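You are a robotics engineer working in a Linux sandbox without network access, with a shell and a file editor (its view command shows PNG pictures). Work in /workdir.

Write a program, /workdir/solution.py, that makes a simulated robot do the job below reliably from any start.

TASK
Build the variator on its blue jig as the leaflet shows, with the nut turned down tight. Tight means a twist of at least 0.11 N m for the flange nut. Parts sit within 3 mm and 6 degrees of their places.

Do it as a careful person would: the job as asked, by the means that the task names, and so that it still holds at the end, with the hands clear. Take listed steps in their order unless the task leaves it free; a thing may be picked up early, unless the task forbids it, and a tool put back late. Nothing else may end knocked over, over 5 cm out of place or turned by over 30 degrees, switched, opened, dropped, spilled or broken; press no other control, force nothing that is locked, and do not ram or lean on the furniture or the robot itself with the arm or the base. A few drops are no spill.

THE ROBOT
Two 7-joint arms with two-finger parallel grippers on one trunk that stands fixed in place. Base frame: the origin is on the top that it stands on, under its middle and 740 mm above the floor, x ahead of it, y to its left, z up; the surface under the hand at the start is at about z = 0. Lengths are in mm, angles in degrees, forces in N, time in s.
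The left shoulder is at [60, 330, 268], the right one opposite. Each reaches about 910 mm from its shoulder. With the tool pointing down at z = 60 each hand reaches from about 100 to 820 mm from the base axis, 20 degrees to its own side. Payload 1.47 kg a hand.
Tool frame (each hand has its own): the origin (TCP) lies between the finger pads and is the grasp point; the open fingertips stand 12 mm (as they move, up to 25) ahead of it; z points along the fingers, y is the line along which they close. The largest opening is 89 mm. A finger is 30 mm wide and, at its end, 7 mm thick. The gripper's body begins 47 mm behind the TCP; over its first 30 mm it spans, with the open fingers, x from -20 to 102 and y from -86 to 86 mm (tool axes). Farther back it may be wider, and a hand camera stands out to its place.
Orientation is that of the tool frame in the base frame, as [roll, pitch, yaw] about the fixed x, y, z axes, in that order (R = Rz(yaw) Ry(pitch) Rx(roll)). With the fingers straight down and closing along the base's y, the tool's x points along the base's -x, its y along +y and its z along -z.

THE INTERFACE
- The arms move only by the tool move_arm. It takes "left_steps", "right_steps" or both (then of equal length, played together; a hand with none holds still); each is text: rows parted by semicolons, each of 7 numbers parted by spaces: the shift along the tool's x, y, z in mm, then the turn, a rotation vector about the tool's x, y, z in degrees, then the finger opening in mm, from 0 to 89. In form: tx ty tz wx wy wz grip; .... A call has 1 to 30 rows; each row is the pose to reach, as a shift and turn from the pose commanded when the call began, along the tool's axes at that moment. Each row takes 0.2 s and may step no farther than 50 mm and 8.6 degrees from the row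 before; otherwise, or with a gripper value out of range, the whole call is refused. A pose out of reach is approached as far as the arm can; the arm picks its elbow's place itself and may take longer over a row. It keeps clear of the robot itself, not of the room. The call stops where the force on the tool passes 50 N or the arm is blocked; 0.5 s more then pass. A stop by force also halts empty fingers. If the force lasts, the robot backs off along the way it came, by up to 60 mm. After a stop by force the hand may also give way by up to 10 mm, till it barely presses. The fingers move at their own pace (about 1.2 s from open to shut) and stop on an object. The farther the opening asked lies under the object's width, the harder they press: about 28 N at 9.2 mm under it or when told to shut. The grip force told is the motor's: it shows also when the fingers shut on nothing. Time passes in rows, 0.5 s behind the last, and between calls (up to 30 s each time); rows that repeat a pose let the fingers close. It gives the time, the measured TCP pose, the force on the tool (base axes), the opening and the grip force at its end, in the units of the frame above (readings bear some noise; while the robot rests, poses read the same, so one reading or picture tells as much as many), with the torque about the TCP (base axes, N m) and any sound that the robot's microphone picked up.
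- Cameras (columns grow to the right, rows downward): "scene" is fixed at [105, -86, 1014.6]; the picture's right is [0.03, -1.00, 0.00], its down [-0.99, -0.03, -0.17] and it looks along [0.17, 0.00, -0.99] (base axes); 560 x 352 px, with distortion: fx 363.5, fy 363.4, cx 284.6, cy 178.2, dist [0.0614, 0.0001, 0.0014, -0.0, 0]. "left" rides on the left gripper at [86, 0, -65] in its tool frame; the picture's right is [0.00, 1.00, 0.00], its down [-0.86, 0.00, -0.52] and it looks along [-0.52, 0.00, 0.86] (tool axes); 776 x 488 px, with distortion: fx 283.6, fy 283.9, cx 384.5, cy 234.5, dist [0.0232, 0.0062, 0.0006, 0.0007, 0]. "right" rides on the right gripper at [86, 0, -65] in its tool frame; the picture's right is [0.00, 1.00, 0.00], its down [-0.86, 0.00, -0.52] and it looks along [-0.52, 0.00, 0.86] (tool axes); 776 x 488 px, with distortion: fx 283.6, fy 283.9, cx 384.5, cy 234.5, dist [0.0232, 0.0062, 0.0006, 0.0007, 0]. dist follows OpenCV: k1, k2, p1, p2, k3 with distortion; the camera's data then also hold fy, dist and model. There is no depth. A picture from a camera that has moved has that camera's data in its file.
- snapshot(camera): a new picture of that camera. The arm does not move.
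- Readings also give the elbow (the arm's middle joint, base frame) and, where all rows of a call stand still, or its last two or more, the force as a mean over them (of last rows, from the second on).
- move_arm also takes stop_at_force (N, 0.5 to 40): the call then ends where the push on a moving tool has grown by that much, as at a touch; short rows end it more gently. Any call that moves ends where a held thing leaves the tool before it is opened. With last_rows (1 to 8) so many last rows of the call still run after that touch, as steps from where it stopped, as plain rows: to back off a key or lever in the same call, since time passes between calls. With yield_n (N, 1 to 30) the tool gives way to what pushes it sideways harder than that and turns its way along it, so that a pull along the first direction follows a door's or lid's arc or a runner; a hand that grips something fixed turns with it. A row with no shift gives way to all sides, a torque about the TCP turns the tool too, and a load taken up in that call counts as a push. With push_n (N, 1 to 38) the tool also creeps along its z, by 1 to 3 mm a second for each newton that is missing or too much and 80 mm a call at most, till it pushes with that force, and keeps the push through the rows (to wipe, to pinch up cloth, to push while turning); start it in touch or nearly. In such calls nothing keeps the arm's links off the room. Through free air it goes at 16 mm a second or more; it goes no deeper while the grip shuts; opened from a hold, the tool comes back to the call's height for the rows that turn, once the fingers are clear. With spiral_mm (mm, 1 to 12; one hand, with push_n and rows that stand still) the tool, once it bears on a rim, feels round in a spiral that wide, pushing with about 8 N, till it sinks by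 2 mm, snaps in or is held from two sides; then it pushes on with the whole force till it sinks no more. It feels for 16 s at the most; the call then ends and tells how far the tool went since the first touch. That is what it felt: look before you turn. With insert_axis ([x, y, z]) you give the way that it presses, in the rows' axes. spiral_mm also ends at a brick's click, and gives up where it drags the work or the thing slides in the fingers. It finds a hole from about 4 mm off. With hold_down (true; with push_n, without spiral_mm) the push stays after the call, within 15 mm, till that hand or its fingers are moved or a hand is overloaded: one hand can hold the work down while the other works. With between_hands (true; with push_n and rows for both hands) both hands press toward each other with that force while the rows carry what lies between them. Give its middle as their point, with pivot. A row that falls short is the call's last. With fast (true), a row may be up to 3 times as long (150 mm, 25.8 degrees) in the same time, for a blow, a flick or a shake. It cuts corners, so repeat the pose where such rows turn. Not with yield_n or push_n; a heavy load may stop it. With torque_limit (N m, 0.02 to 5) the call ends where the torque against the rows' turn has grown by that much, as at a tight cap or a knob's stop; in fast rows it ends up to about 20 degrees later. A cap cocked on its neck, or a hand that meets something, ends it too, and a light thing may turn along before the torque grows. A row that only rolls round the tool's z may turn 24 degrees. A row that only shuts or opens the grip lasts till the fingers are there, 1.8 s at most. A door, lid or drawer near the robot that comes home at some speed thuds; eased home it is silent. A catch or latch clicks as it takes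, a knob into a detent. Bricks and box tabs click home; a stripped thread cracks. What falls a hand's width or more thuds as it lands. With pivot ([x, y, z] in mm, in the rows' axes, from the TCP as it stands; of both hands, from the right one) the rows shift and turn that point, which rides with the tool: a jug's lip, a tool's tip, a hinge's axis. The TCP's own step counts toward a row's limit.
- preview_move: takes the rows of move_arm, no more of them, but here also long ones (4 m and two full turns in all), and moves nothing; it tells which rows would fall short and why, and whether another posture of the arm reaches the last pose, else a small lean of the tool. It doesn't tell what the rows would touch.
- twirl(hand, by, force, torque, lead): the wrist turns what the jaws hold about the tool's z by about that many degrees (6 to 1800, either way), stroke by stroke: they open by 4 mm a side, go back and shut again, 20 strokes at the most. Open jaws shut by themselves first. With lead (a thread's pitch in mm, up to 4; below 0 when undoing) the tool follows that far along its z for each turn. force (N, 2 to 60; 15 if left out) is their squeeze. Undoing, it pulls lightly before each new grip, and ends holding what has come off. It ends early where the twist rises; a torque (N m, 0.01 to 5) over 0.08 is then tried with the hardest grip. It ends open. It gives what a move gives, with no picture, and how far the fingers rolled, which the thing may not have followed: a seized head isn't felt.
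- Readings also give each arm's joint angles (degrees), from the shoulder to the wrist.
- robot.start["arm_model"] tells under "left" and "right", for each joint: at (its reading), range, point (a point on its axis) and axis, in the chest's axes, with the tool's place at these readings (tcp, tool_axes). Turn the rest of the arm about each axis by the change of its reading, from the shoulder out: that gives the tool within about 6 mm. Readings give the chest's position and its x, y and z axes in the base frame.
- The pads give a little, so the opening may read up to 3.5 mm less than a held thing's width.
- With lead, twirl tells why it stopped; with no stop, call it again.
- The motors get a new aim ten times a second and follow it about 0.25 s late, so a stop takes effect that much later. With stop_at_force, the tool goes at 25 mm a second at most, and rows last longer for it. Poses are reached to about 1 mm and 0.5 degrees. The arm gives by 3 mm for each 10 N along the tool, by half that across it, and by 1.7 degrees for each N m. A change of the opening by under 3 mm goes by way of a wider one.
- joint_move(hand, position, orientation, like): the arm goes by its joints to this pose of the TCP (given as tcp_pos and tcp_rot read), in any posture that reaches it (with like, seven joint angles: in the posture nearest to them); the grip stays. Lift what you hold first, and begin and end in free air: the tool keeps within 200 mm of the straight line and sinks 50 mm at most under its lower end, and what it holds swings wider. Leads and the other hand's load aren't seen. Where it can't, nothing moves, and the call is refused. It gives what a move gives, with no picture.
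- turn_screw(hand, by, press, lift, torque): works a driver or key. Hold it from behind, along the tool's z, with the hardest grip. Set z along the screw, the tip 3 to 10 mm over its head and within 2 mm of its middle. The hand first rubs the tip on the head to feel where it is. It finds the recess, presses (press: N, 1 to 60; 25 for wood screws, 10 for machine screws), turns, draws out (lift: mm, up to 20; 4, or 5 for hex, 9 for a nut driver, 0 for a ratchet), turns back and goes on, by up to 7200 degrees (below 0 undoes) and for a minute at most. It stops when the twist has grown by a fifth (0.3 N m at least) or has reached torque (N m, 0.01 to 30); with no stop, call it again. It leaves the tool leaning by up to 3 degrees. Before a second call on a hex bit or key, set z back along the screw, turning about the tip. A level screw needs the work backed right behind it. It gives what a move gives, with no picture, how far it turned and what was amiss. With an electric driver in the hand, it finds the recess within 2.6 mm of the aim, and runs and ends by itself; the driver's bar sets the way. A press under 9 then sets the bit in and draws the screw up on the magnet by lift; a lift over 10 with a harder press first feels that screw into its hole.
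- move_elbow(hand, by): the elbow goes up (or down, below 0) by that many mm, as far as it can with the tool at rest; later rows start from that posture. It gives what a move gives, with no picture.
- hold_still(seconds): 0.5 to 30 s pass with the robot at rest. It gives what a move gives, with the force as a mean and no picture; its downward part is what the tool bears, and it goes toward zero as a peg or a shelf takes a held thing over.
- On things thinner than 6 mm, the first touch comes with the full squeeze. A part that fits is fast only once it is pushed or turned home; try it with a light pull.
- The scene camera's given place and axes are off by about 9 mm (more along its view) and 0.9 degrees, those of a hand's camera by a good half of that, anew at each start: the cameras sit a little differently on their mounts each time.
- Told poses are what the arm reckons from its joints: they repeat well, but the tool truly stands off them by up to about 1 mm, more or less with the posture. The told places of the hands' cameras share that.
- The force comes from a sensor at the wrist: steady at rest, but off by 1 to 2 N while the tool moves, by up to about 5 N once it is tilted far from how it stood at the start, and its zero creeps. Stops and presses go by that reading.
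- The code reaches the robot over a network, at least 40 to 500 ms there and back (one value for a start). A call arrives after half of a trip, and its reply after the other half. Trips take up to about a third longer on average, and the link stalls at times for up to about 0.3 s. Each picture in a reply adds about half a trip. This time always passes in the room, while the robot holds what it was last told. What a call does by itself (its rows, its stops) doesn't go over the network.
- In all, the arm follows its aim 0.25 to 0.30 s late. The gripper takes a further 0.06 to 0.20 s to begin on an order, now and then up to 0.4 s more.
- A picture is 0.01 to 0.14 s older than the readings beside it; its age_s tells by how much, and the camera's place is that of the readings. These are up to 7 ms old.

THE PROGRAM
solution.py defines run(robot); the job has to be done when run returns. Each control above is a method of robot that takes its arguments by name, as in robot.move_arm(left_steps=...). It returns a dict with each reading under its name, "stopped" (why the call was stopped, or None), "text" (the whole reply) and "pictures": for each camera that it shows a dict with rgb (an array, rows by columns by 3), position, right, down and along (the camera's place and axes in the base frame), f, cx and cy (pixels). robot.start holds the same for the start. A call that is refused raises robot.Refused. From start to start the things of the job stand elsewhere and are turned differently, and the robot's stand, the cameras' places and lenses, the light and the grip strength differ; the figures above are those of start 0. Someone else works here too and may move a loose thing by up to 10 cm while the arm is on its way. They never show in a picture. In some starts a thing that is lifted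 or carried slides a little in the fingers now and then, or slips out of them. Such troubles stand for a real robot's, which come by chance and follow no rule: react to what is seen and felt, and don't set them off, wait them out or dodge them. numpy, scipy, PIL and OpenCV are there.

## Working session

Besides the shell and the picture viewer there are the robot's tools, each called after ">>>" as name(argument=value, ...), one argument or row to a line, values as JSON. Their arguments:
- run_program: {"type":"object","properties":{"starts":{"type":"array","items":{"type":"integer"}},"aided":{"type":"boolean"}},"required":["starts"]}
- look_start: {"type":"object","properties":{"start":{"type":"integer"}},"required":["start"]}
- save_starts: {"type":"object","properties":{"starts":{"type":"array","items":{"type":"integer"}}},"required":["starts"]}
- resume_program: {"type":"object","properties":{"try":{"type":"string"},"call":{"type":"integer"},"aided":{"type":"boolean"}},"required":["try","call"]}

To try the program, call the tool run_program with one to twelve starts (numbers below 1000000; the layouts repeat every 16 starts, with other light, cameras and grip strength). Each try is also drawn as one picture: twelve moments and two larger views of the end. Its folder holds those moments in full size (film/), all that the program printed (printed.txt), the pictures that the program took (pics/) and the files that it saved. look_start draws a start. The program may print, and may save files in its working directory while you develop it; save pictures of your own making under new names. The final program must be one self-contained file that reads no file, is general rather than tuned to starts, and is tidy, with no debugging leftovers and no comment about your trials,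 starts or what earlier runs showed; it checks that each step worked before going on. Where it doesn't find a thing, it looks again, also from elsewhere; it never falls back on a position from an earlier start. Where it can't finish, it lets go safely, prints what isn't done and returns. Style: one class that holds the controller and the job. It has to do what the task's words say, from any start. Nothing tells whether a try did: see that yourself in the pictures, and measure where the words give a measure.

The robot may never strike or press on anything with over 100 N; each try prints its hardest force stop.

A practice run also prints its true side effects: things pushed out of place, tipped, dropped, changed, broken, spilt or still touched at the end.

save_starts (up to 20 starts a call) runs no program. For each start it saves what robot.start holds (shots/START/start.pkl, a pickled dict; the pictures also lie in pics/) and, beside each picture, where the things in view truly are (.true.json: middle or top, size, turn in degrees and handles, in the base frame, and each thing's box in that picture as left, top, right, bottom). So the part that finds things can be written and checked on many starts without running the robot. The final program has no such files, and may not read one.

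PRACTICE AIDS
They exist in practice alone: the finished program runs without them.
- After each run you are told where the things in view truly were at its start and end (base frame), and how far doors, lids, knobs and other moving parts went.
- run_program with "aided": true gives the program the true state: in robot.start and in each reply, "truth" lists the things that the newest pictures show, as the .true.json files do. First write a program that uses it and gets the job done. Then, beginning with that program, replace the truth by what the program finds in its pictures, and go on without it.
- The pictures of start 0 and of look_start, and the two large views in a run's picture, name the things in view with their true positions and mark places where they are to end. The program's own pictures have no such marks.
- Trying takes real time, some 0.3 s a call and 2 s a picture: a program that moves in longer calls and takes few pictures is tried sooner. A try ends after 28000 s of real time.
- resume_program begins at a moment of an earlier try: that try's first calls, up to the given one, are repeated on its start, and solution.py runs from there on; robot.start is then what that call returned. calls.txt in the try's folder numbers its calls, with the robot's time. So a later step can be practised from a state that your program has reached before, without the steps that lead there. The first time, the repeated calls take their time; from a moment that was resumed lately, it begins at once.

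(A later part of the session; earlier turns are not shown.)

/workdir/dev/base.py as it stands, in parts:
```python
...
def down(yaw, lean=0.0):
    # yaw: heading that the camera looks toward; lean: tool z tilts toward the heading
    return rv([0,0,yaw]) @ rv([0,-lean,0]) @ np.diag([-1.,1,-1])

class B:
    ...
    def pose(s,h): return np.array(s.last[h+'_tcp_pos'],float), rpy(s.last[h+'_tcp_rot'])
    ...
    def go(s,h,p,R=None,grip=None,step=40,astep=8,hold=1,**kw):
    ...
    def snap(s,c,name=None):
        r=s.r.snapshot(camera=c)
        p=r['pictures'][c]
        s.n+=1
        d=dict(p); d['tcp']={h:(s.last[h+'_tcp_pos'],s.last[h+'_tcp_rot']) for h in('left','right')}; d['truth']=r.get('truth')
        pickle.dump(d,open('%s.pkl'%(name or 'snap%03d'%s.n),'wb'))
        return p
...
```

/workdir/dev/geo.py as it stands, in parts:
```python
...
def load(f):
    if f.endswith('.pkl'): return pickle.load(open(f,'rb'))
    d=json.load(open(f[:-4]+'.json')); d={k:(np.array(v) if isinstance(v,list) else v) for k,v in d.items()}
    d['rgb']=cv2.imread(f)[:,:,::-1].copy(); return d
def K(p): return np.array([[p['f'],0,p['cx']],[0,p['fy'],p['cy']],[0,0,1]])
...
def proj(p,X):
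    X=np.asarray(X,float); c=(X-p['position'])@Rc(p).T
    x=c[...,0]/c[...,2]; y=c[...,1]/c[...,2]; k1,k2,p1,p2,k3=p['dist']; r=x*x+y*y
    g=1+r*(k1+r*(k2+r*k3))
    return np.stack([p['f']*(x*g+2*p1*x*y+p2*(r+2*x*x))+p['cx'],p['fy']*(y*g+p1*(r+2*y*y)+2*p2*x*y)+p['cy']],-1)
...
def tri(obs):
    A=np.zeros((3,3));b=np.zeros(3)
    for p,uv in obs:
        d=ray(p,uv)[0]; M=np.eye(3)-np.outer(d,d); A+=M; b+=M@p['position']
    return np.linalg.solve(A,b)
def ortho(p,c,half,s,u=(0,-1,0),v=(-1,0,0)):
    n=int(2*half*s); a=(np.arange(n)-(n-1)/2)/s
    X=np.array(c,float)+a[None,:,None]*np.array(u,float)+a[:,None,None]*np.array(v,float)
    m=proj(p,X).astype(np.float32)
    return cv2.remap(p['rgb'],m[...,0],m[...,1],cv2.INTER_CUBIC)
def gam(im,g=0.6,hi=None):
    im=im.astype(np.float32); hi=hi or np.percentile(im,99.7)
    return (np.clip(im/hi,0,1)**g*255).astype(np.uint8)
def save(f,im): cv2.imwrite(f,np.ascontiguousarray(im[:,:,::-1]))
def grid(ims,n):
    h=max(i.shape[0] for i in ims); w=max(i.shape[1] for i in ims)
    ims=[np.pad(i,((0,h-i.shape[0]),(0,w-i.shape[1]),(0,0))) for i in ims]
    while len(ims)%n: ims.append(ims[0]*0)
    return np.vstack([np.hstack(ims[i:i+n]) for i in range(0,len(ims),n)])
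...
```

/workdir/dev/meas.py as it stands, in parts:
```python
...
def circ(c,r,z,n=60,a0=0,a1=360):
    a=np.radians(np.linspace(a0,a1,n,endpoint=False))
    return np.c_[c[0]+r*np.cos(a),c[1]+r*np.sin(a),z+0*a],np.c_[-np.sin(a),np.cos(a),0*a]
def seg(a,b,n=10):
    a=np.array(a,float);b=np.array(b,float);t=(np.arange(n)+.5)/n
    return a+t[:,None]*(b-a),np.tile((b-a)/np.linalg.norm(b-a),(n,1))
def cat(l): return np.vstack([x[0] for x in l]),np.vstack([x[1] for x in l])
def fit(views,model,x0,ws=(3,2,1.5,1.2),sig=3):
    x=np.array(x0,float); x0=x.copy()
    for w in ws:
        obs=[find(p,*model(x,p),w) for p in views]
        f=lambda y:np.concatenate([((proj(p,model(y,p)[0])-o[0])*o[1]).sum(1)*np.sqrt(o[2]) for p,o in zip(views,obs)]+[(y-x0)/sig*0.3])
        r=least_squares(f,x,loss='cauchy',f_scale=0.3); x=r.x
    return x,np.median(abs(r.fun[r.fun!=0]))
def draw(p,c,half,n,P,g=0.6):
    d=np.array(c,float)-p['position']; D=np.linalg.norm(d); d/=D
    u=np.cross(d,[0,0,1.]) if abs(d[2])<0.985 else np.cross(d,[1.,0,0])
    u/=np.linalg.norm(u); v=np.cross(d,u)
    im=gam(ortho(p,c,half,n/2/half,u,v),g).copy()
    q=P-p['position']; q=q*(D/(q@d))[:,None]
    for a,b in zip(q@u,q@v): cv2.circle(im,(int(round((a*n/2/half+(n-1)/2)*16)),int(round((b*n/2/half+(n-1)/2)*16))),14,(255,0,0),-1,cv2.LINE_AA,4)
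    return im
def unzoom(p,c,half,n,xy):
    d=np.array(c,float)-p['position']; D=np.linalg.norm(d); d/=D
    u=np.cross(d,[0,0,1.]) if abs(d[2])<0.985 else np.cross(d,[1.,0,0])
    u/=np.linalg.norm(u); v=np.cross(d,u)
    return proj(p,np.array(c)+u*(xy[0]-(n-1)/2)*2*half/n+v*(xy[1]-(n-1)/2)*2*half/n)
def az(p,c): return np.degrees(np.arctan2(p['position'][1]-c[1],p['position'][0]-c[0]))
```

```bash
cd /workdir/dev; cat > m2.py <<'EOF'
from meas import *
C=pickle.load(open('cal003.pk','rb'))
V=[C[k] for k in C if k.startswith('pul')]
def place(m,c,a):
    a=np.radians(a); R=np.array([[np.cos(a),-np.sin(a),0],[np.sin(a),np.cos(a),0],[0,0,1]])
    return m[0]@R.T+[c[0],c[1],0],m[1]@R.T
c=(321.8,7.83)
def loc(X,a): 
    a=np.radians(a); d=X-[c[0],c[1],0]; return np.array([d[0]*np.cos(a)+d[1]*np.sin(a),-d[0]*np.sin(a)+d[1]*np.cos(a),d[2]]).round(2)
A,B=C['pul_-120_70_0'],C['pul_-180_70_0']
U=lambda p,xy:unzoom(p,[321,7,20],56,780,(xy[0]%780,xy[1]))
def T(a,b):
    X=tri([(A,U(A,a)),(B,U(B,b))]); ang=np.degrees(np.arctan2(X[1]-c[1],X[0]-c[0])); k=round((ang-28+0)/60)*60+28
    print(a,b,loc(X,k),k, np.linalg.norm(proj(A,X)-U(A,a)).round(2))
for a,b in [((467,249),(1036,246)),((467,249),(1050,272)),((522,278),(1117,247)),((181,361),(1081,591)),((167,428),(998,540)),((181,361),(998,540)),((167,428),(1081,591)),((468,598),(1396,441)),((545,545),(1389,376)),((520,410),(1178,400))]: T(a,b)
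def ped(x,p):
    return cat([place(cat([seg([x[1],-x[2],x[3]],[x[1],x[2],x[3]]),seg([x[1],x[2],x[3]],[x[1]+4,x[2],x[3]],4),seg([x[1],-x[2],x[3]],[x[1]+4,-x[2],x[3]],4)]),c,x[0]+120*k) for k in range(3)])
x,e=fit(V,ped,[88,31,6,17],(3,2,1.2)); print('ped',x.round(2),e); P=[ped(x,0)[0]]
def rib(x,p):
    return cat([place(cat([seg([x[1],-x[2],x[3]],[x[1],x[2],x[3]],3),seg([x[1],x[2],x[3]],[44,x[2],x[3]],8),seg([x[1],-x[2],x[3]],[44,-x[2],x[3]],8)]),c,x[0]+120*k) for k in range(3)])
x,e=fit(V,rib,[88,35,2,32],(2,1.5,1.2)); print('rib',x.round(2),e); P+=[rib(x,0)[0]]
def walls(x,p):
    return cat([place(seg([20,s*w,x[3]],[38,s*w,x[3]]),c,x[0]+60*k) for k in range(6) for s in(-1,1) for w in x[1:3]])
x,e=fit(V,walls,[178,7.4,9,15.2],(1.5,1.2,1.2));print('walls',x.round(2),e); P+=[walls(x,0)[0]]
a=np.radians(88); q=[c[0]+33*np.cos(a),c[1]+33*np.sin(a),22]
save('a.png',grid([draw(C[k],q,22,500,np.vstack(P)) for k in ('pul_0_70_0','pul_-60_70_0','pul_-120_70_0','pul_-180_70_0','pul_0_10_0','pul_-180_10_0')],3))
EOF
python3 m2.py
```

```text
(467, 249) (1036, 246) [35.32  5.92 18.18] -152 3.9
(467, 249) (1050, 272) [33.31  5.59 16.92] -152 0.7
(522, 278) (1117, 247) [31.   -5.64 19.04] -152 0.12
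(181, 361) (1081, 591) [30.5   3.9  25.86] -32 10.29
(167, 428) (998, 540) [31.89 -4.05 13.35] -32 11.53
(181, 361) (998, 540) [31.16 -7.59 17.52] -32 1.13
(167, 428) (1081, 591) [31.07  5.47 18.3 ] -32 0.01
(468, 598) (1396, 441) [31.14 -5.16 18.09] 88 0.7
(545, 545) (1389, 376) [30.59  6.06 19.57] 88 2.75
(520, 410) (1178, 400) [ 22.45 -11.01 -10.15] -152 7.66
ped [87.85 30.89  6.   18.88] 0.3144777861530562
rib [87.91 34.9   2.1  32.27] 0.3139918612006868
walls [177.85   7.45   8.93  15.95] 0.33580591760829404
```

View /workdir/dev/a.png

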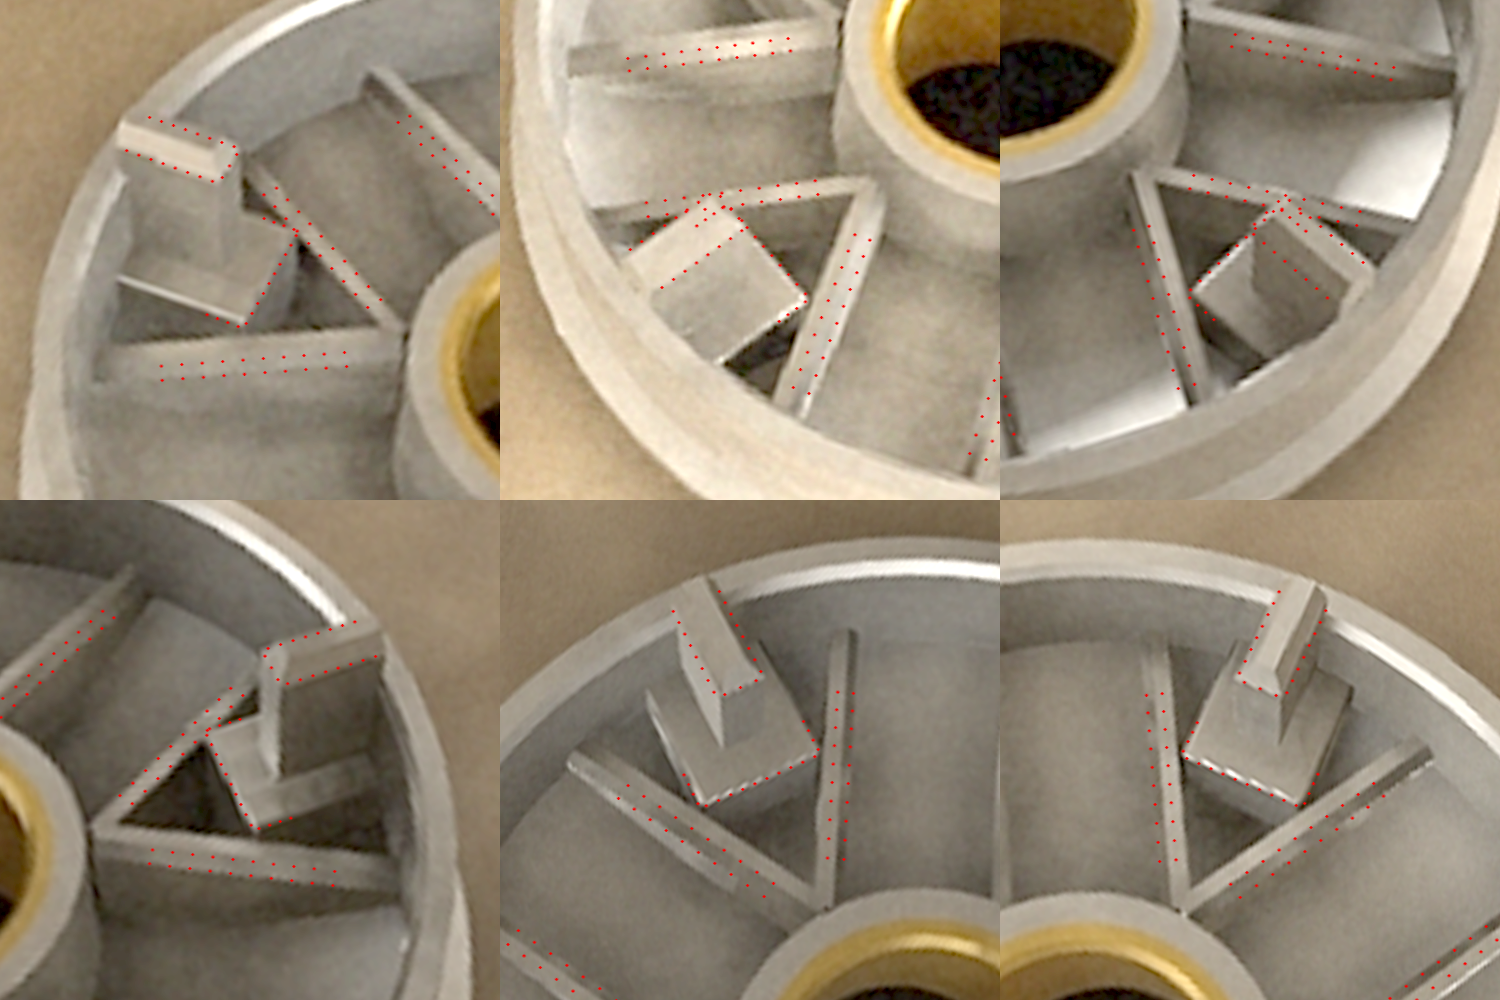

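```bash
cd /workdir/dev; cat > m3.py <<'EOF'
from meas import *
C=pickle.load(open('cal003.pk','rb'))
def place(m,c,a):
    a=np.radians(a); R=np.array([[np.cos(a),-np.sin(a),0],[np.sin(a),np.cos(a),0],[0,0,1]])
    return m[0]@R.T+[c[0],c[1],0],m[1]@R.T
allP=[]
def ring(nm,V,c,r,z,side=None,ws=(3,2,1.5,1.2)):
    def m(x,p):
        if side is None: return circ(x,x[2],x[3])
        a=az(p,c)+(0 if side>0 else 180); return circ(x,x[2],x[3],40,a-abs(side),a+abs(side))
    x,e=fit(V,m,[c[0],c[1],r,z],ws); print(nm,x.round(2),round(e,2)); allP.append(circ(x,x[2],x[3],int(20+2*r))[0]); return x
V=[C[k] for k in C if k.startswith('ramp')]
c=(396.5,153.5)
x=ring('hole',V,c,7.5,22); c=x[:2]
ring('hub top',V,c,17,22)
ring('hub cham',V,c,18,21,70)
ring('hub foot',V[2:],c,18,10,60,(5,3,2,1.2))
ring('rim',V,c,43,3,None)
def notch(x,p):
    return cat([place(cat([seg([x[1],-x[2],x[3]],[x[1],x[2],x[3]],8),seg([x[1],x[2],x[3]],[42,x[2],x[4]],8),seg([x[1],-x[2],x[3]],[42,-x[2],x[4]],8)]),c,x[0]+120*k) for k in range(3)])
x,e=fit(V,notch,[190,31,6.5,6,3],(4,3,2,1.2)); print('notch',x.round(2),e); allP.append(notch(x,0)[0])
ims=[draw(C[k],[396,153,10],50,500,np.vstack(allP)) for k in ('ramp_0_70_0','ramp_-90_70_0')]
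allP=[]
V=[C[k] for k in C if k.startswith('jig')]
c=(305,-145)
def screws(x,p):
    return cat([place(circ([a*x[3],b*x[4]],x[5],x[6],16),x,x[2]) for a in(-1,1) for b in(-1,1)])
x,e=fit(V,screws,[305,-145,0,37,52,4,9],(10,8,6,4,3,2,1.2)); print('screws',x.round(2),e); allP.append(screws(x,0)[0]); c=x[:2]; yaw=x[2]
def plate(x,p):
    q=[[a*x[0],b*x[1],x[2]] for a,b in((1,1),(1,-1),(-1,-1),(-1,1))]
    return place(cat([seg(q[i],q[(i+1)%4],20) for i in range(4)]),c,yaw)
x,e=fit(V,plate,[45,60,9],(4,3,2,1.2)); print('plate',x.round(2),e); allP.append(plate(x,0)[0])
ring('collar',V,c,15,19,None,(5,3,2,1.2))
ring('top',V,c,5,85,None,(5,3,2,1.2))
ims+=[draw(C[k],[305,-145,40],70,500,np.vstack(allP)) for k in ('jig_0_10_0','jig_0_130_0','jig_-90_130_0')]
# side view of the shaft
for k in ('jig_0_130_0',):
    p=C[k]; a=np.radians(az(p,c)); im=gam(ortho(p,[c[0],c[1],50],50,5,(-np.sin(a),np.cos(a),0),(0,0,-1))).copy()
    for z in range(0,100,10): cv2.line(im,(0,int(250-(z-50)*5)),(200,int(250-(z-50)*5)),(255,0,0)); cv2.putText(im,str(z),(0,int(250-(z-50)*5)),0,.5,(255,0,0))
    ims.append(im)
save('a.png',grid(ims,3))
V=[C[k] for k in C if k.startswith('guide')]
def gd(x,p):
    h,w,s,t,z=x[3:8]
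    q=[[-h,w],[h,w],[h,s],[t,s],[t,-s],[h,-s],[h,-w],[-h,-w]]
    return place(cat([seg(q[i]+[z],q[(i+1)%8]+[z],6) for i in range(8)]),x,x[2])
print('guide',fit(V[:],gd,[423.5,-215.5,149,6,6,2.5,-3,19],(3,2,1.2)))
V=[C[k] for k in C if k.startswith('nut')]
ring('nuthole',V,(424.5,25.5),6,14); ring('nutfl',V,(424.5,25.5),12,3,60)
EOF
python3 m3.py
```

```text
hole [397.36 154.42   7.63  21.88] 0.25
hub top [397.46 154.41  16.98  21.91] 0.24
hub cham [397.4  154.44  18.39  20.11] 0.23
hub foot [397.29 154.48  18.41   9.23] 0.11
rim [397.34 154.41  42.99   3.2 ] 0.26
notch [189.66  30.61   6.6    6.29   3.22] 0.2577041522378698
screws [ 3.0366e+02 -1.4504e+02 -1.0000e-02  3.6070e+01  5.1050e+01  1.4100e+00
  9.2100e+00] 0.17808435734604539
plate [42.7  59.8   6.11] 0.24624300068686408
collar [ 300.97 -144.19   15.08   16.35] 0.16
top [ 303.17 -144.45    5.29   85.55] 0.15
guide (array([ 423.72604113, -215.27020282,  148.69284705,    5.98023614,
          5.96150782,    2.53892423,   -2.4413298 ,   18.85190496]), np.float64(0.2909998798420077))
nuthole [425.26  25.85   6.4   12.8 ] 0.21
nutfl [425.01  26.23  11.78   1.64] 0.11
```

View /workdir/dev/a.png

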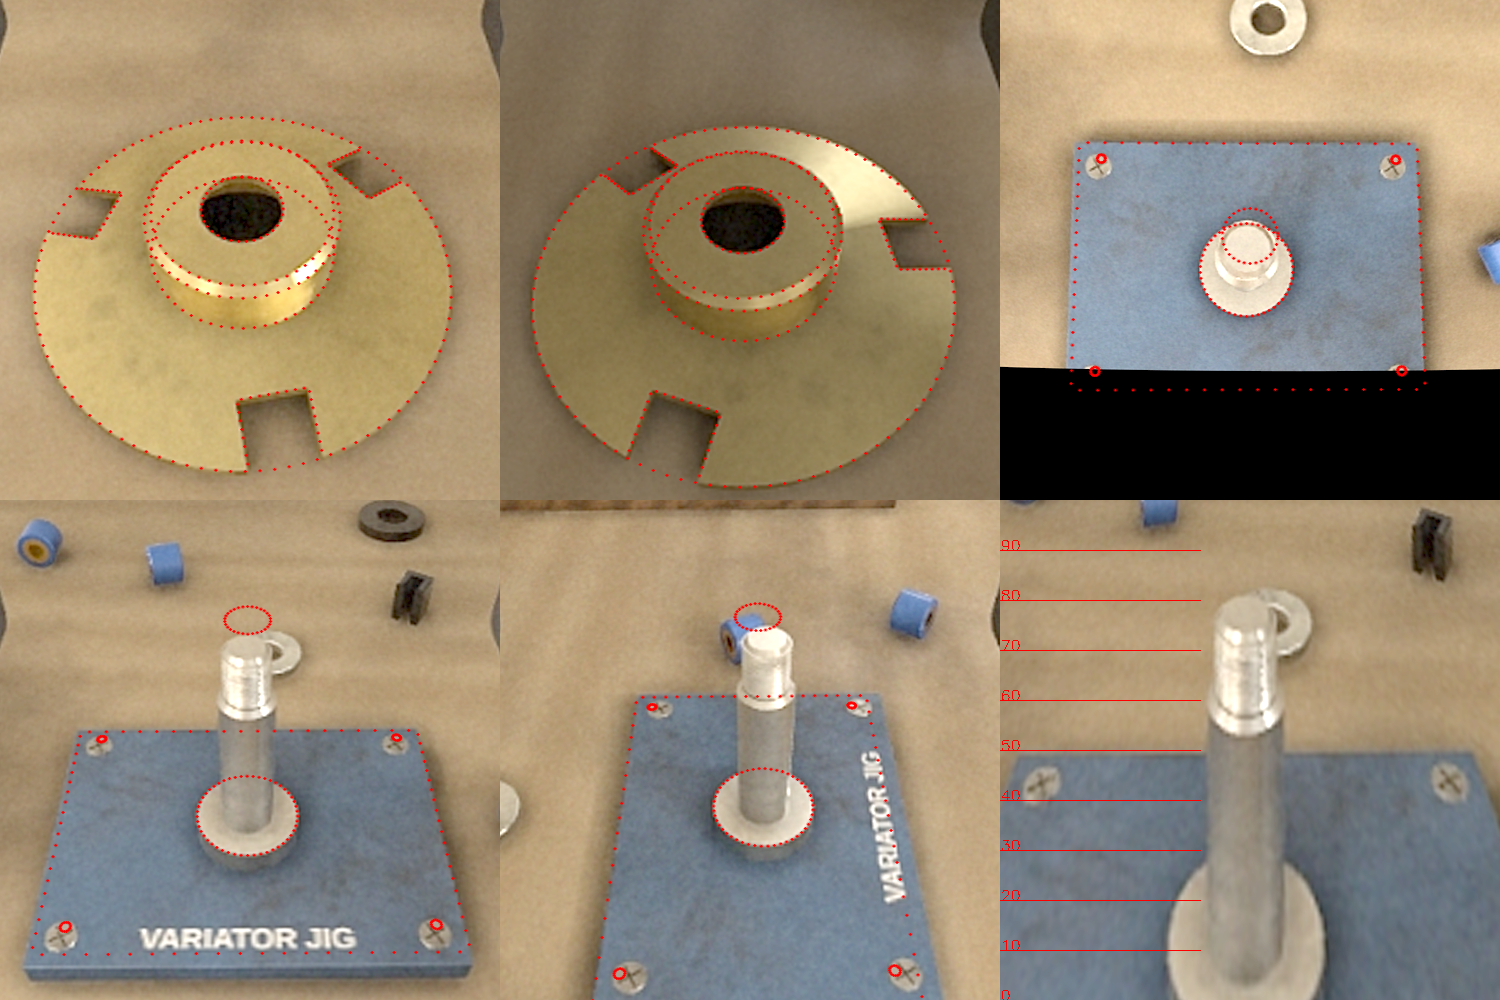

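```bash
cd /workdir; cat > dev/e3.py <<'EOF'
def run(robot):
    b=B(robot)
    b.go('left',[300,300,250],down(90))
    b.go('right',[330,-200,250],down(-120))
    R=down(-120)
    b.go('right',[200,-160,60],R)
    for g in (89,70,50,40,30,20,12,6,0):
        b.go('right',[200,-160,32],R,grip=g,hold=4)
        b.go('right',[200,-160,5],R,stop_at_force=3,step=3)
    print(b.last['text'])
    b.go('right',[200,-160,60],R,grip=30)
    p0,R0=b.pose('right')
    acc=np.zeros(3)
    for d in [(0,0,0)]*2+[(.2,0,0)]*5+[(-.2,0,0)]*5+[(0,.5,0)]*3+[(0,-.5,0)]*3+[(0,0,-1)]*3+[(0,0,1)]*3+[(20,0,0),(-20,0,0),(-20,0,0),(20,0,0),(0,0,-20),(0,0,20),(0,0,-20),(0,0,20)]:
        acc+=d
        b.last=robot.move_arm(right_steps='%f %f %f 0 0 0 30'%d)
        p,Q=b.pose('right'); print(d,(R0.T@(p-p0)-acc).round(2),b.last['right_tcp_rot'],b.last['t'])
    b.last=robot.hold_still(seconds=2); print(b.last['text'])
    b.go('right',[250,-100,200],down(-90))
    b.go('right',[300,0,150],down(-90),grip=30)
    b.go('left',[300,200,170],down(90))
    b.go('left',[300,200,170],down(180))
    b.go('left',[300,200,170],down(270))
    b.go('left',[300,120,150],down(270,25))
    b.snap('left','fing_a'); b.snap('right','fing_r30')
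    b.go('right',[300,0,150],down(-180),grip=30); b.snap('left','fing_b')
    b.go('right',[300,0,150],down(-180),grip=0,hold=5); b.snap('left','fing_c'); b.snap('right','fing_r0')
    b.go('right',[300,0,150],down(-180),grip=14,hold=5); b.snap('right','fing_r14')
    print(b.last['text'])
EOF
cat dev/base.py dev/e3.py > solution.py
```

```text
(no output)
```

>>> run_program(
  starts=[0],
)

```text
start 0: the program ran to its end; ended at 107 s after 70 calls; force stops 0; side effects: none; picture: runs/004_start0/film.png
truly, at the start (base frame, mm): spacer ring middle [501.0, -219.0, 3.0], turned -85.0 degrees; pulley bush middle [158.0, -43.0, 20.0], turned 163.0 degrees; pulley half middle [321.0, 7.0, 17.0], turned 178.0 degrees; ramp plate middle [396.0, 153.0, 11.0], turned 160.0 degrees; roller weight middle [235.0, -252.0, 9.0], turned 58.0 degrees; roller weight middle [236.0, -14.0, 9.0], turned 68.0 degrees; roller weight middle [202.0, -73.0, 9.0], turned -58.0 degrees; roller weight middle [469.0, -47.0, 9.0], turned -96.0 degrees; roller weight middle [450.0, -108.0, 9.0], turned -166.0 degrees; roller weight middle [305.0, -236.0, 9.0], turned -65.0 degrees; slide guide middle [360.0, -447.0, 9.0], turned -143.0 degrees; slide guide middle [423.0, -216.0, 9.0], turned 149.0 degrees; thick washer middle [393.0, -153.0, 2.0], turned 68.0 degrees; flange nut middle [424.0, 25.0, 7.0], turned -86.0 degrees; variator leaflet middle [640.0, -179.0, 133.0], turned -91.0 degrees; grooved batten middle [340.0, -380.0, 7.0], turned -90.0 degrees
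truly, at the end (base frame, mm): spacer ring middle [501.0, -219.0, 3.0], turned -85.0 degrees; pulley bush middle [158.0, -43.0, 20.0], turned 163.0 degrees; pulley half middle [321.0, 7.0, 17.0], turned 178.0 degrees; ramp plate middle [396.0, 153.0, 11.0], turned 160.0 degrees; roller weight middle [235.0, -252.0, 9.0], turned 58.0 degrees; roller weight middle [236.0, -14.0, 9.0], turned 68.0 degrees; roller weight middle [202.0, -73.0, 9.0], turned -58.0 degrees; roller weight middle [469.0, -47.0, 9.0], turned -96.0 degrees; roller weight middle [450.0, -108.0, 9.0], turned -166.0 degrees; roller weight middle [305.0, -236.0, 9.0], turned -65.0 degrees; slide guide middle [360.0, -447.0, 9.0], turned -143.0 degrees; slide guide middle [423.0, -216.0, 9.0], turned 149.0 degrees; slide guide middle [154.0, -113.0, 9.0], turned 63.0 degrees; thick washer middle [393.0, -153.0, 2.0], turned 68.0 degrees; flange nut middle [424.0, 25.0, 7.0], turned -86.0 degrees; plug cap middle [320.0, 255.0, 18.0], turned -90.0 degrees
49.6]
left_tcp_rot: [179.9, 0.1, -90.1]
left_wrist_force: [-0.2, -0.1, 0.6]
left_mean force: [-0.32, -0.14, 0.4]
left_ft_torque: [0.02, -0.05, -0.01]
left_grip_width: 88.7
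left_finger_force: 0.2
left_joint angles: [-7.9, -49.7, 11.6, 151.9, 8.9, 77.5, -92.5]
left_elbow: [-127.0, 293.2, 496.9]
right_tcp_pos: [198.5, -161.1, 59.9]
right_tcp_rot: [179.8, 0.0, 60.2]
right_wrist_force: [0.1, 0.1, -0.1]
right_mean force: [0.16, 0.1, -0.15]
right_ft_torque: [-0.01, 0.03, 0.0]
right_grip_width: 30.0
right_finger_force: 0.0
right_joint angles: [66.5, -35.4, -23.5, 177.7, -22.6, 37.6, 5.1]
right_elbow: [26.9, -457.9, 535.0]
chest position: [0.1, -0.1, 268.0]
chest axes: [[1.0, 0.0, 0.0], [0.0, 1.0, 0.0], [0.0, 0.0, 1.0]]
right go [ 250 -100  200] err [ 1.2  0.2 -0.3] [ 0.1  0.4 -0.1] F [0.4, -0.1, -0.1] w 30.0 0.0 t 84.2 None []
right go [300   0 150] err [ 0.   0.1 -0.6] [-0.4 -0.1  0.3] F [0.2, -0.3, -0.2] w 30.0 0.1 t 86.0 None []
left go [300 200 170] err [ 0.2 -0.1  0.2] [-0.4  0.1 -0. ] F [0.0, 2.6, 2.2] w 88.7 0.0 t 87.9 None []
left go [300 200 170] err [ 0.  -0.2 -0.2] [0.3 0.  0.1] F [-0.4, 0.0, 0.4] w 88.7 0.1 t 91.4 None []
left go [300 200 170] err [-0.3  0.1 -0.3] [ 0.3 -0.1 -0. ] F [-0.2, -0.1, 0.2] w 88.7 0.0 t 94.8 None []
left go [300 120 150] err [ 0.2 -0.2  0.8] [ 0.1 -0.  -0.2] F [0.0, -0.2, 0.5] w 88.7 0.1 t 96.7 None []
right go [300   0 150] err [-0.6 -0.3 -0.3] [ 0.1 -0.1 -0.3] F [0.1, 0.0, 0.0] w 30.0 0.0 t 101.2 None []
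right go [300   0 150] err [-0.1  0.8  0.6] [ 0.1 -0.1  0.3] F [0.2, 0.0, -0.3] w 0.0 22.3 t 103.7 None []
right go [300   0 150] err [ 0.  -0.2 -0.4] [ 0.1 -0.1 -0.2] F [0.1, 0.1, 0.2] w 14.1 0.1 t 106.7 None []
t: 106.7
left_tcp_pos: [300.3, 120.0, 150.8]
left_tcp_rot: [-180.0, 24.9, 89.8]
left_wrist_force: [-0.4, -0.2, 0.1]
left_mean force: [-0.39, -0.26, 0.08]
left_ft_torque: [0.03, -0.06, 0.02]
left_grip_width: 88.7
left_finger_force: 0.1
left_joint angles: [-31.8, -57.9, 55.0, 159.6, 71.9, 78.5, 69.0]
left_elbow: [-115.0, 170.9, 449.0]
right_tcp_pos: [300.0, -0.2, 149.6]
right_tcp_rot: [-179.9, -0.1, -0.2]
right_wrist_force: [0.1, 0.1, 0.2]
right_mean force: [0.09, 0.08, 0.15]
right_ft_torque: [-0.01, 0.01, 0.0]
right_grip_width: 14.1
right_finger_force: 0.1
right_joint angles: [78.7, -6.3, -24.5, 137.1, -3.5, 48.5, 56.9]
right_elbow: [84.1, -319.1, 563.9]
right joints allow a turn about the tool's z of: [120.0, -270.0]
chest position: [0.1, -0.1, 268.0]
chest axes: [[1.0, 0.0, 0.0], [0.0, 1.0, 0.0], [0.0, 0.0, 1.0]]
```

```bash
cd /workdir; d=$(ls -d runs/*|tail -1); cut -c1-230 $d/printed.txt | grep -v '^left_\|^chest' | sed 's/right go//; s/None \[\]//'
```

```text
left go [300 300 250] err [-0.3 -0.2 -0.3] [0. 0. 0.] F [0.0, 0.0, 0.2] w 88.7 0.0 t 3.3 
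 [ 330 -200  250] err [0.3 0.2 0.3] [0.1  0.17 0.2 ] F [0.3, -0.2, 0.0] w 88.7 0.1 t 7.7 
 [ 200 -160   60] err [ 0.4 -0.3 -0.6] [-0.19 -0.12  0.  ] F [0.3, 0.0, 0.1] w 88.7 0.0 t 9.9 
 [ 200 -160   32] err [-0.6  0.1  0. ] [-0.14 -0.04  0.  ] F [0.3, 0.1, -0.1] w 88.7 0.0 t 11.8 
 [ 200 -160    5] err [0.8 0.  7.3] [ 0.22 -0.01 -0.1 ] F [-0.2, 0.5, 1.2] w 88.7 0.1 t 14.4 stopped in row 9 (right hand): the force on the tool changed by as much as was asked; the commanded pose now lies on the row's li
 [ 200 -160   32] err [-0.4  0.5 -0.1] [ 0.31 -0.06 -0.1 ] F [0.2, 0.1, 0.1] w 69.9 0.1 t 16.3 
 [ 200 -160    5] err [ 0.5  0.4 13.8] [-0.14 -0.04 -0.1 ] F [0.1, -0.2, 1.2] w 69.9 0.3 t 18.4 stopped in row 6 (right hand): the force on the tool changed by as much as was asked; the commanded pose now lies on the row's
 [ 200 -160   32] err [-0.3 -0.3  0.2] [-0.14 -0.04 -0.1 ] F [0.4, 0.0, -0.2] w 50.0 0.1 t 20.3 
 [ 200 -160    5] err [-0.1 -0.1 18. ] [-0.14 -0.04 -0.1 ] F [0.5, 0.4, 0.8] w 50.0 0.4 t 22.1 stopped in row 5 (right hand): the force on the tool changed by as much as was asked; the commanded pose now lies on the row's 
 [ 200 -160   32] err [-0.4 -0.3 -0.3] [-0.14 -0.04 -0.1 ] F [0.4, -0.1, -0.1] w 40.1 0.1 t 24.0 
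 [ 200 -160    5] err [-0.4 -0.7 19.3] [ 0.22 -0.01  0.4 ] F [-0.2, -0.1, 1.4] w 40.1 0.1 t 25.7 stopped in row 4 (right hand): the force on the tool changed by as much as was asked; the commanded pose now lies on the row'
 [ 200 -160   32] err [ 0.2  0.2 -0.8] [-0.22  0.01 -0.1 ] F [0.0, 0.0, 0.2] w 30.0 0.0 t 27.6 
 [ 200 -160    5] err [ 0.8  1.  20.1] [-0.14 -0.04 -0.1 ] F [0.2, 0.2, 0.1] w 30.0 0.1 t 29.3 stopped in row 4 (right hand): the force on the tool changed by as much as was asked; the commanded pose now lies on the row's 
 [ 200 -160   32] err [-0.4 -0.8 -0.9] [ 0.22 -0.01 -0.1 ] F [0.1, 0.0, -0.1] w 19.9 0.2 t 31.2 
 [ 200 -160    5] err [-0.6 -0.7 20.5] [ 0.22 -0.01 -0.1 ] F [0.0, -0.2, 1.1] w 19.9 0.0 t 32.8 stopped in row 4 (right hand): the force on the tool changed by as much as was asked; the commanded pose now lies on the row's
 [ 200 -160   32] err [ 0.5  0.4 -0.8] [-0.22  0.01 -0.1 ] F [0.2, 0.1, -0.3] w 12.0 0.2 t 34.7 
 [ 200 -160    5] err [ 0.4  0.7 20.4] [-0.22  0.01 -0.1 ] F [0.2, 0.3, 0.5] w 12.0 0.1 t 36.4 stopped in row 4 (right hand): the force on the tool changed by as much as was asked; the commanded pose now lies on the row's 
 [ 200 -160   32] err [-0.7 -0.6 -0.6] [ 0.22 -0.01  0.4 ] F [0.1, 0.0, -0.2] w 6.1 0.0 t 38.2 
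 [ 200 -160    5] err [-0.4 -0.5 19.9] [0.14 0.04 0.2 ] F [0.3, -0.1, 0.5] w 6.1 0.0 t 39.9 stopped in row 4 (right hand): the force on the tool changed by as much as was asked; the commanded pose now lies on the row's lin
 [ 200 -160   32] err [0.2 0.3 0.3] [0.14 0.04 0.2 ] F [0.3, 0.1, -0.1] w 0.0 22.3 t 41.8 
 [ 200 -160    5] err [ 1.   1.1 19.5] [ 0.05  0.09 -0.4 ] F [0.3, 0.2, 0.3] w 0.0 22.2 t 43.6 stopped in row 5 (right hand): the force on the tool changed by as much as was asked; the commanded pose now lies on the row's 
t: 43.6
right_tcp_pos: [201.0, -158.9, 24.5]
right_tcp_rot: [-179.9, 0.0, 59.6]
right_wrist_force: [0.3, 0.2, 0.3]
right_ft_torque: [0.0, 0.02, 0.0]
right_grip_width: 0.0
right_finger_force: 22.2
right_joint angles: [51.4, -20.4, -1.5, 178.7, -1.0, 21.6, -8.7]
right_elbow: [28.0, -372.2, 561.0]
right joints allow a turn about the tool's z of: [150.0, -210.0]
stopped in row 5 (right hand): the force on the tool changed by as much as was asked; the commanded pose now lies on the row's line, as far along as the tool got
 [ 200 -160   60] err [-1.4 -1.3 -0.5] [-0.1  -0.17  0.2 ] F [0.5, 0.0, -0.2] w 30.0 0.1 t 44.9 
(0, 0, 0) [0. 0. 0.] [179.8, 0.0, 60.2] 46.0
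(0, 0, 0) [0. 0. 0.] [179.8, 0.0, 60.2] 47.0
(0.2, 0, 0) [-0.2  0.   0. ] [179.8, 0.0, 60.2] 48.1
(0.2, 0, 0) [1.1  0.41 0.1 ] [179.8, 0.0, 60.2] 49.1
(0.2, 0, 0) [0.81 0.46 0.1 ] [179.8, 0.0, 60.2] 50.2
(0.2, 0, 0) [0.61 0.46 0.1 ] [179.8, 0.0, 60.2] 51.2
(0.2, 0, 0) [0.5  0.41 0.1 ] [179.8, 0.0, 60.2] 52.3
(-0.2, 0, 0) [0.61 0.46 0.1 ] [179.8, 0.0, 60.2] 53.4
(-0.2, 0, 0) [0.81 0.46 0.1 ] [179.8, 0.0, 60.2] 54.5
(-0.2, 0, 0) [1.01 0.46 0.1 ] [179.8, 0.0, 60.2] 55.6
(-0.2, 0, 0) [1.21 0.46 0.1 ] [179.8, 0.0, 60.2] 56.7
(-0.2, 0, 0) [-0.17  0.1   0.  ] [179.8, 0.0, 60.2] 57.8
(0, 0.5, 0) [0.86 0.39 0.1 ] [179.8, 0.0, 60.2] 58.8
(0, 0.5, 0) [ 0.86 -0.11  0.1 ] [179.8, 0.0, 60.2] 59.9
(0, 0.5, 0) [ 0.86 -0.61  0.1 ] [179.8, 0.0, 60.2] 61.0
(0, -0.5, 0) [ 0.86 -0.11  0.1 ] [179.8, 0.0, 60.2] 62.0
(0, -0.5, 0) [0.86 0.39 0.1 ] [179.8, 0.0, 60.2] 63.1
(0, -0.5, 0) [0.86 0.89 0.1 ] [179.8, 0.0, 60.2] 64.2
(0, 0, -1) [0.1  0.18 0.1 ] [179.8, 0.0, 60.2] 65.2
(0, 0, -1) [ 0.31 -0.05 -0.1 ] [179.8, 0.0, 60.2] 66.3
(0, 0, -1) [ 0.55  0.16 -0.2 ] [179.8, 0.0, 60.2] 67.3
(0, 0, 1) [0.36 0.03 0.  ] [179.8, 0.0, 60.2] 68.4
(0, 0, 1) [ 0.6   0.24 -0.1 ] [179.8, 0.0, 60.2] 69.5
(0, 0, 1) [ 0.51  0.29 -1.1 ] [179.8, 0.0, 60.2] 70.6
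(20, 0, 0) [ 0.65  0.04 -0.1 ] [179.8, 0.1, 60.2] 71.6
(-20, 0, 0) [ 0.96  0.26 -0.3 ] [179.8, -0.1, 60.2] 72.7
(-20, 0, 0) [ 0.92  0.09 -0.3 ] [179.8, -0.1, 60.2] 73.9
(20, 0, 0) [ 0.62 -0.12 -0.4 ] [179.8, 0.1, 60.1] 75.0
(0, 0, -20) [ 0.38 -0.26 -0.3 ] [179.8, -0.1, 60.2] 76.0
(0, 0, 20) [ 0.56  0.37 -0.3 ] [179.8, 0.1, 60.2] 77.1
(0, 0, -20) [-0.31  0.13 -0.2 ] [179.8, -0.1, 60.2] 78.2
(0, 0, 20) [ 0.21 -0.23 -0.4 ] [179.8, 0.1, 60.2] 79.3
t: 82.1
right_tcp_pos: [198.5, -161.1, 59.9]
right_tcp_rot: [179.8, 0.0, 60.2]
right_wrist_force: [0.1, 0.1, -0.1]
right_mean force: [0.16, 0.1, -0.15]
right_ft_torque: [-0.01, 0.03, 0.0]
right_grip_width: 30.0
right_finger_force: 0.0
right_joint angles: [66.5, -35.4, -23.5, 177.7, -22.6, 37.6, 5.1]
right_elbow: [26.9, -457.9, 535.0]
 [ 250 -100  200] err [ 1.2  0.2 -0.3] [ 0.1  0.4 -0.1] F [0.4, -0.1, -0.1] w 30.0 0.0 t 84.2 
 [300   0 150] err [ 0.   0.1 -0.6] [-0.4 -0.1  0.3] F [0.2, -0.3, -0.2] w 30.0 0.1 t 86.0 
left go [300 200 170] err [ 0.2 -0.1  0.2] [-0.4  0.1 -0. ] F [0.0, 2.6, 2.2] w 88.7 0.0 t 87.9 
left go [300 200 170] err [ 0.  -0.2 -0.2] [0.3 0.  0.1] F [-0.4, 0.0, 0.4] w 88.7 0.1 t 91.4 
left go [300 200 170] err [-0.3  0.1 -0.3] [ 0.3 -0.1 -0. ] F [-0.2, -0.1, 0.2] w 88.7 0.0 t 94.8 
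left go [300 120 150] err [ 0.2 -0.2  0.8] [ 0.1 -0.  -0.2] F [0.0, -0.2, 0.5] w 88.7 0.1 t 96.7 
 [300   0 150] err [-0.6 -0.3 -0.3] [ 0.1 -0.1 -0.3] F [0.1, 0.0, 0.0] w 30.0 0.0 t 101.2 
 [300   0 150] err [-0.1  0.8  0.6] [ 0.1 -0.1  0.3] F [0.2, 0.0, -0.3] w 0.0 22.3 t 103.7 
 [300   0 150] err [ 0.  -0.2 -0.4] [ 0.1 -0.1 -0.2] F [0.1, 0.1, 0.2] w 14.1 0.1 t 106.7 
t: 106.7
right_tcp_pos: [300.0, -0.2, 149.6]
right_tcp_rot: [-179.9, -0.1, -0.2]
right_wrist_force: [0.1, 0.1, 0.2]
right_mean force: [0.09, 0.08, 0.15]
right_ft_torque: [-0.01, 0.01, 0.0]
right_grip_width: 14.1
right_finger_force: 0.1
right_joint angles: [78.7, -6.3, -24.5, 137.1, -3.5, 48.5, 56.9]
right_elbow: [84.1, -319.1, 563.9]
right joints allow a turn about the tool's z of: [120.0, -270.0]
```

```bash
cd /workdir/dev; python3 -c "
from geo import *
L=lambda n:load(f'../runs/004_start0/{n}.pkl')
ims=[]
for n,u in (('fing_a',(1,0,0)),('fing_b',(1,0,0)),('fing_c',(1,0,0))):
    p=L(n); y={'fing_a':0,'fing_b':22,'fing_c':7}[n]
    im=gam(ortho(p,[300,y,160],50,5,u,(0,0,-1)),.45).copy()
    for z in range(110,210,10): cv2.line(im,(0,int(250-(z-160)*5)),(60,int(250-(z-160)*5)),(255,0,0)); cv2.putText(im,str(z-150),(0,int(250-(z-160)*5)),0,.5,(255,0,0))
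    ims.append(im)
for n in ('fing_r30','fing_r14','fing_r0'): ims.append(cv2.resize(gam(L(n)['rgb'][238:,260:510],.45),None,fx=2,fy=2,interpolation=cv2.INTER_CUBIC))
save('a.png',grid(ims,3))
"
```

```text
(no output)
```

View /workdir/dev/a.png

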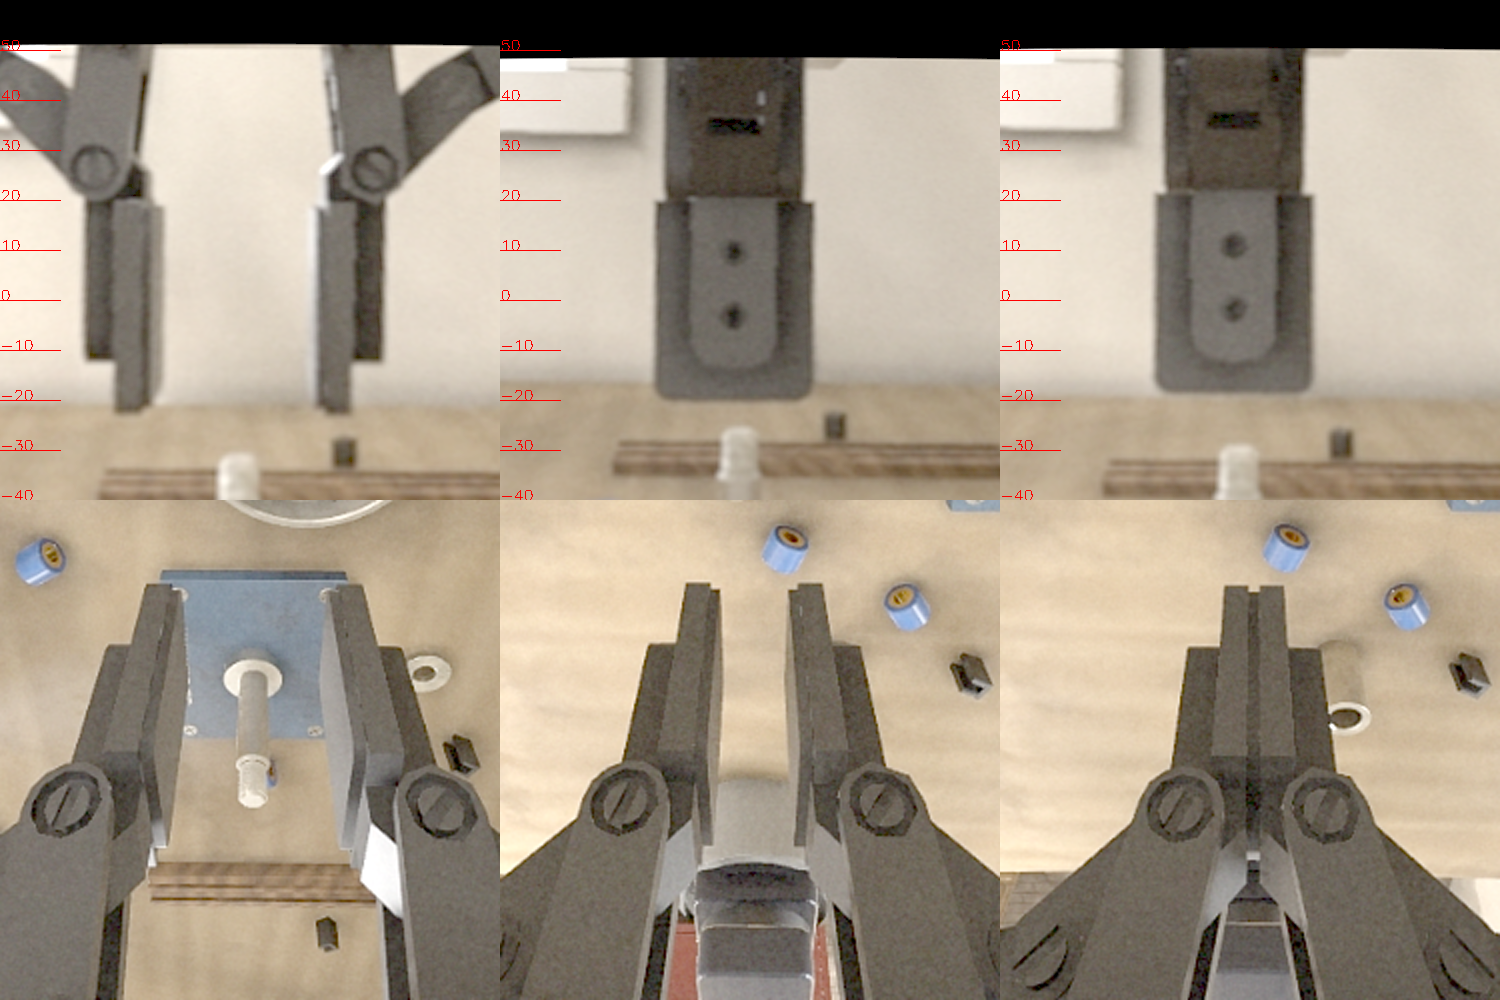

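```bash
cd /workdir/dev; python3 -c "
from geo import *
ims=[]
for s in (0,4,6,7,12,14):
    p=load(f'../shots/{s}/pics/000_scene.png')
    im=gam(ortho(p,[350,-100,0],650,0.4),.7).copy()[30:-60]
    for y in range(-700,600,100): cv2.line(im,(int(260-(y+100)*.4),0),(int(260-(y+100)*.4),8),(255,0,0)); cv2.putText(im,str(y//100),(int(260-(y+100)*.4)-5,20),0,.4,(255,0,0))
    for x in range(-100,900,100): cv2.line(im,(0,int(230-(x-350)*.4)),(8,int(230-(x-350)*.4)),(255,0,0)); cv2.putText(im,str(x//100),(10,int(230-(x-350)*.4)+4),0,.4,(255,0,0))
    ims.append(im)
save('a.png',grid(ims,3))
"
cat > kin.py <<'EOF'
class Kin:
    def __init__(s,start,h):
        m=start['arm_model'][h]; s.at=np.array(m['at']); s.rng=np.array(m['range'])
        A=np.array(start['chest axes']).T; c=np.array(start['chest position'])
        s.pt=np.array(m['point'])@A.T+c; s.ax=np.array(m['axis'])@A.T; s.ax/=np.linalg.norm(s.ax,axis=1,keepdims=True)
        s.tcp=A@m['tcp']+c; s.R=A@np.array(m['tool_axes']).T; s.h=h
    def fk(s,q):
        Rs=Rot.from_rotvec(s.ax*np.radians(q-s.at)[:,None]).as_matrix()
        R=np.eye(3); t=np.zeros(3); P=[];A=[]
        for i in range(7):
            p=R@s.pt[i]+t; P.append(p); A.append(R@s.ax[i]); R=R@Rs[i]; t=p-R@s.pt[i]
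        return R@s.tcp+t,R@s.R,np.array(P),np.array(A)
    def ik(s,p,R,q,free=(0,1,3,4,5,6)):
        q=np.array(q,float); free=list(free)
        for _ in range(60):
            x,Q,P,A=s.fk(q); e=np.r_[p-x,300*Rot.from_matrix(R@Q.T).as_rotvec()]
            if np.linalg.norm(e)<.02: return q
            J=np.vstack([np.cross(A,x-P).T,300*A.T])[:,free]
            d=np.degrees(J.T@np.linalg.solve(J@J.T+25*np.eye(6),e)); q[free]+=d*min(1,20/abs(d).max())
        return None
    def plan(s,p,R,j5=0):
        d=np.array(p)-s.pt[0]; a=np.degrees(np.arctan2(d[1],d[0]))*s.ax[0][2]
        q=s.ik(np.array(p,float),R,[a,0,0,130,j5,50 if j5==0 else -50,0])
        if q is not None: q[6]=(q[6]+180)%360-180
        return q
EOF
cat > e4.py <<'EOF'
def run(robot):
    b=B(robot); K={h:Kin(robot.start,h) for h in('left','right')}
    def jm(h,p,R,q=None):
        q=K[h].plan(p,R) if q is None else q; t=b.last['t']
        try: b.last=robot.joint_move(hand=h,position=[float(x) for x in p],orientation=[float(x) for x in Rot.from_matrix(R).as_euler('xyz',degrees=True)],like=[float(x) for x in q])
        except robot.Refused as e: print('REFUSED',h,p,q.round(1),e); return False
        print('jm',h,p,q.round(1),b.last[h+'_joint angles'],(b.pose(h)[0]-p).round(1),round(b.last['t']-t,1),b.last['stopped']); return True
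    jm('left',[300,400,300],down(180))
    jm('right',[300,-145,200],down(-140))
    for y in (0,-60,-240,-300,-140): jm('right',[300,-145,130],down(y))
    log=[]
    rs=np.random.RandomState(0); acc=np.zeros(3)
    for i in range(40):
        t=rs.uniform(-1.5,1.5,3); d=t-acc; acc=t
        b.last=robot.move_arm(right_steps='%f %f %f 0 0 0 89'%tuple(d))
        log.append((t,b.last['right_tcp_pos'],b.last['right_tcp_rot'],b.last['right_joint angles']))
    pickle.dump(log,open('log.pk','wb'))
    for y in (-60,0,-140,-240,-300,-140):
        b.go('right',[300,-145,130],down(y),astep=23) if False else b.go('right',[300,-145,130],down(y)); print(b.last['right_joint angles'],b.last['right_elbow'])
    def pv(h,p,R,g=30):
        p0,R0=b.pose(h); d=R0.T@(np.array(p,float)-p0); w=Rot.from_matrix(R0.T@R).as_rotvec(degrees=True)
        print('pv',h,p,robot.preview_move(**{h+'_steps':' '.join('%.2f'%x for x in list(d)+list(w)+[g])})['text'])
    for p in ([160,-352],[148,-252],[10,-176],[189,-299],[227,-406],[61,-94],[105,14],[86,188]):
        for y in (-180,-90): pv('right',p+[28],down(y))
EOF
cat base.py kin.py e4.py > ../solution.py
```

```text
(no output)
```

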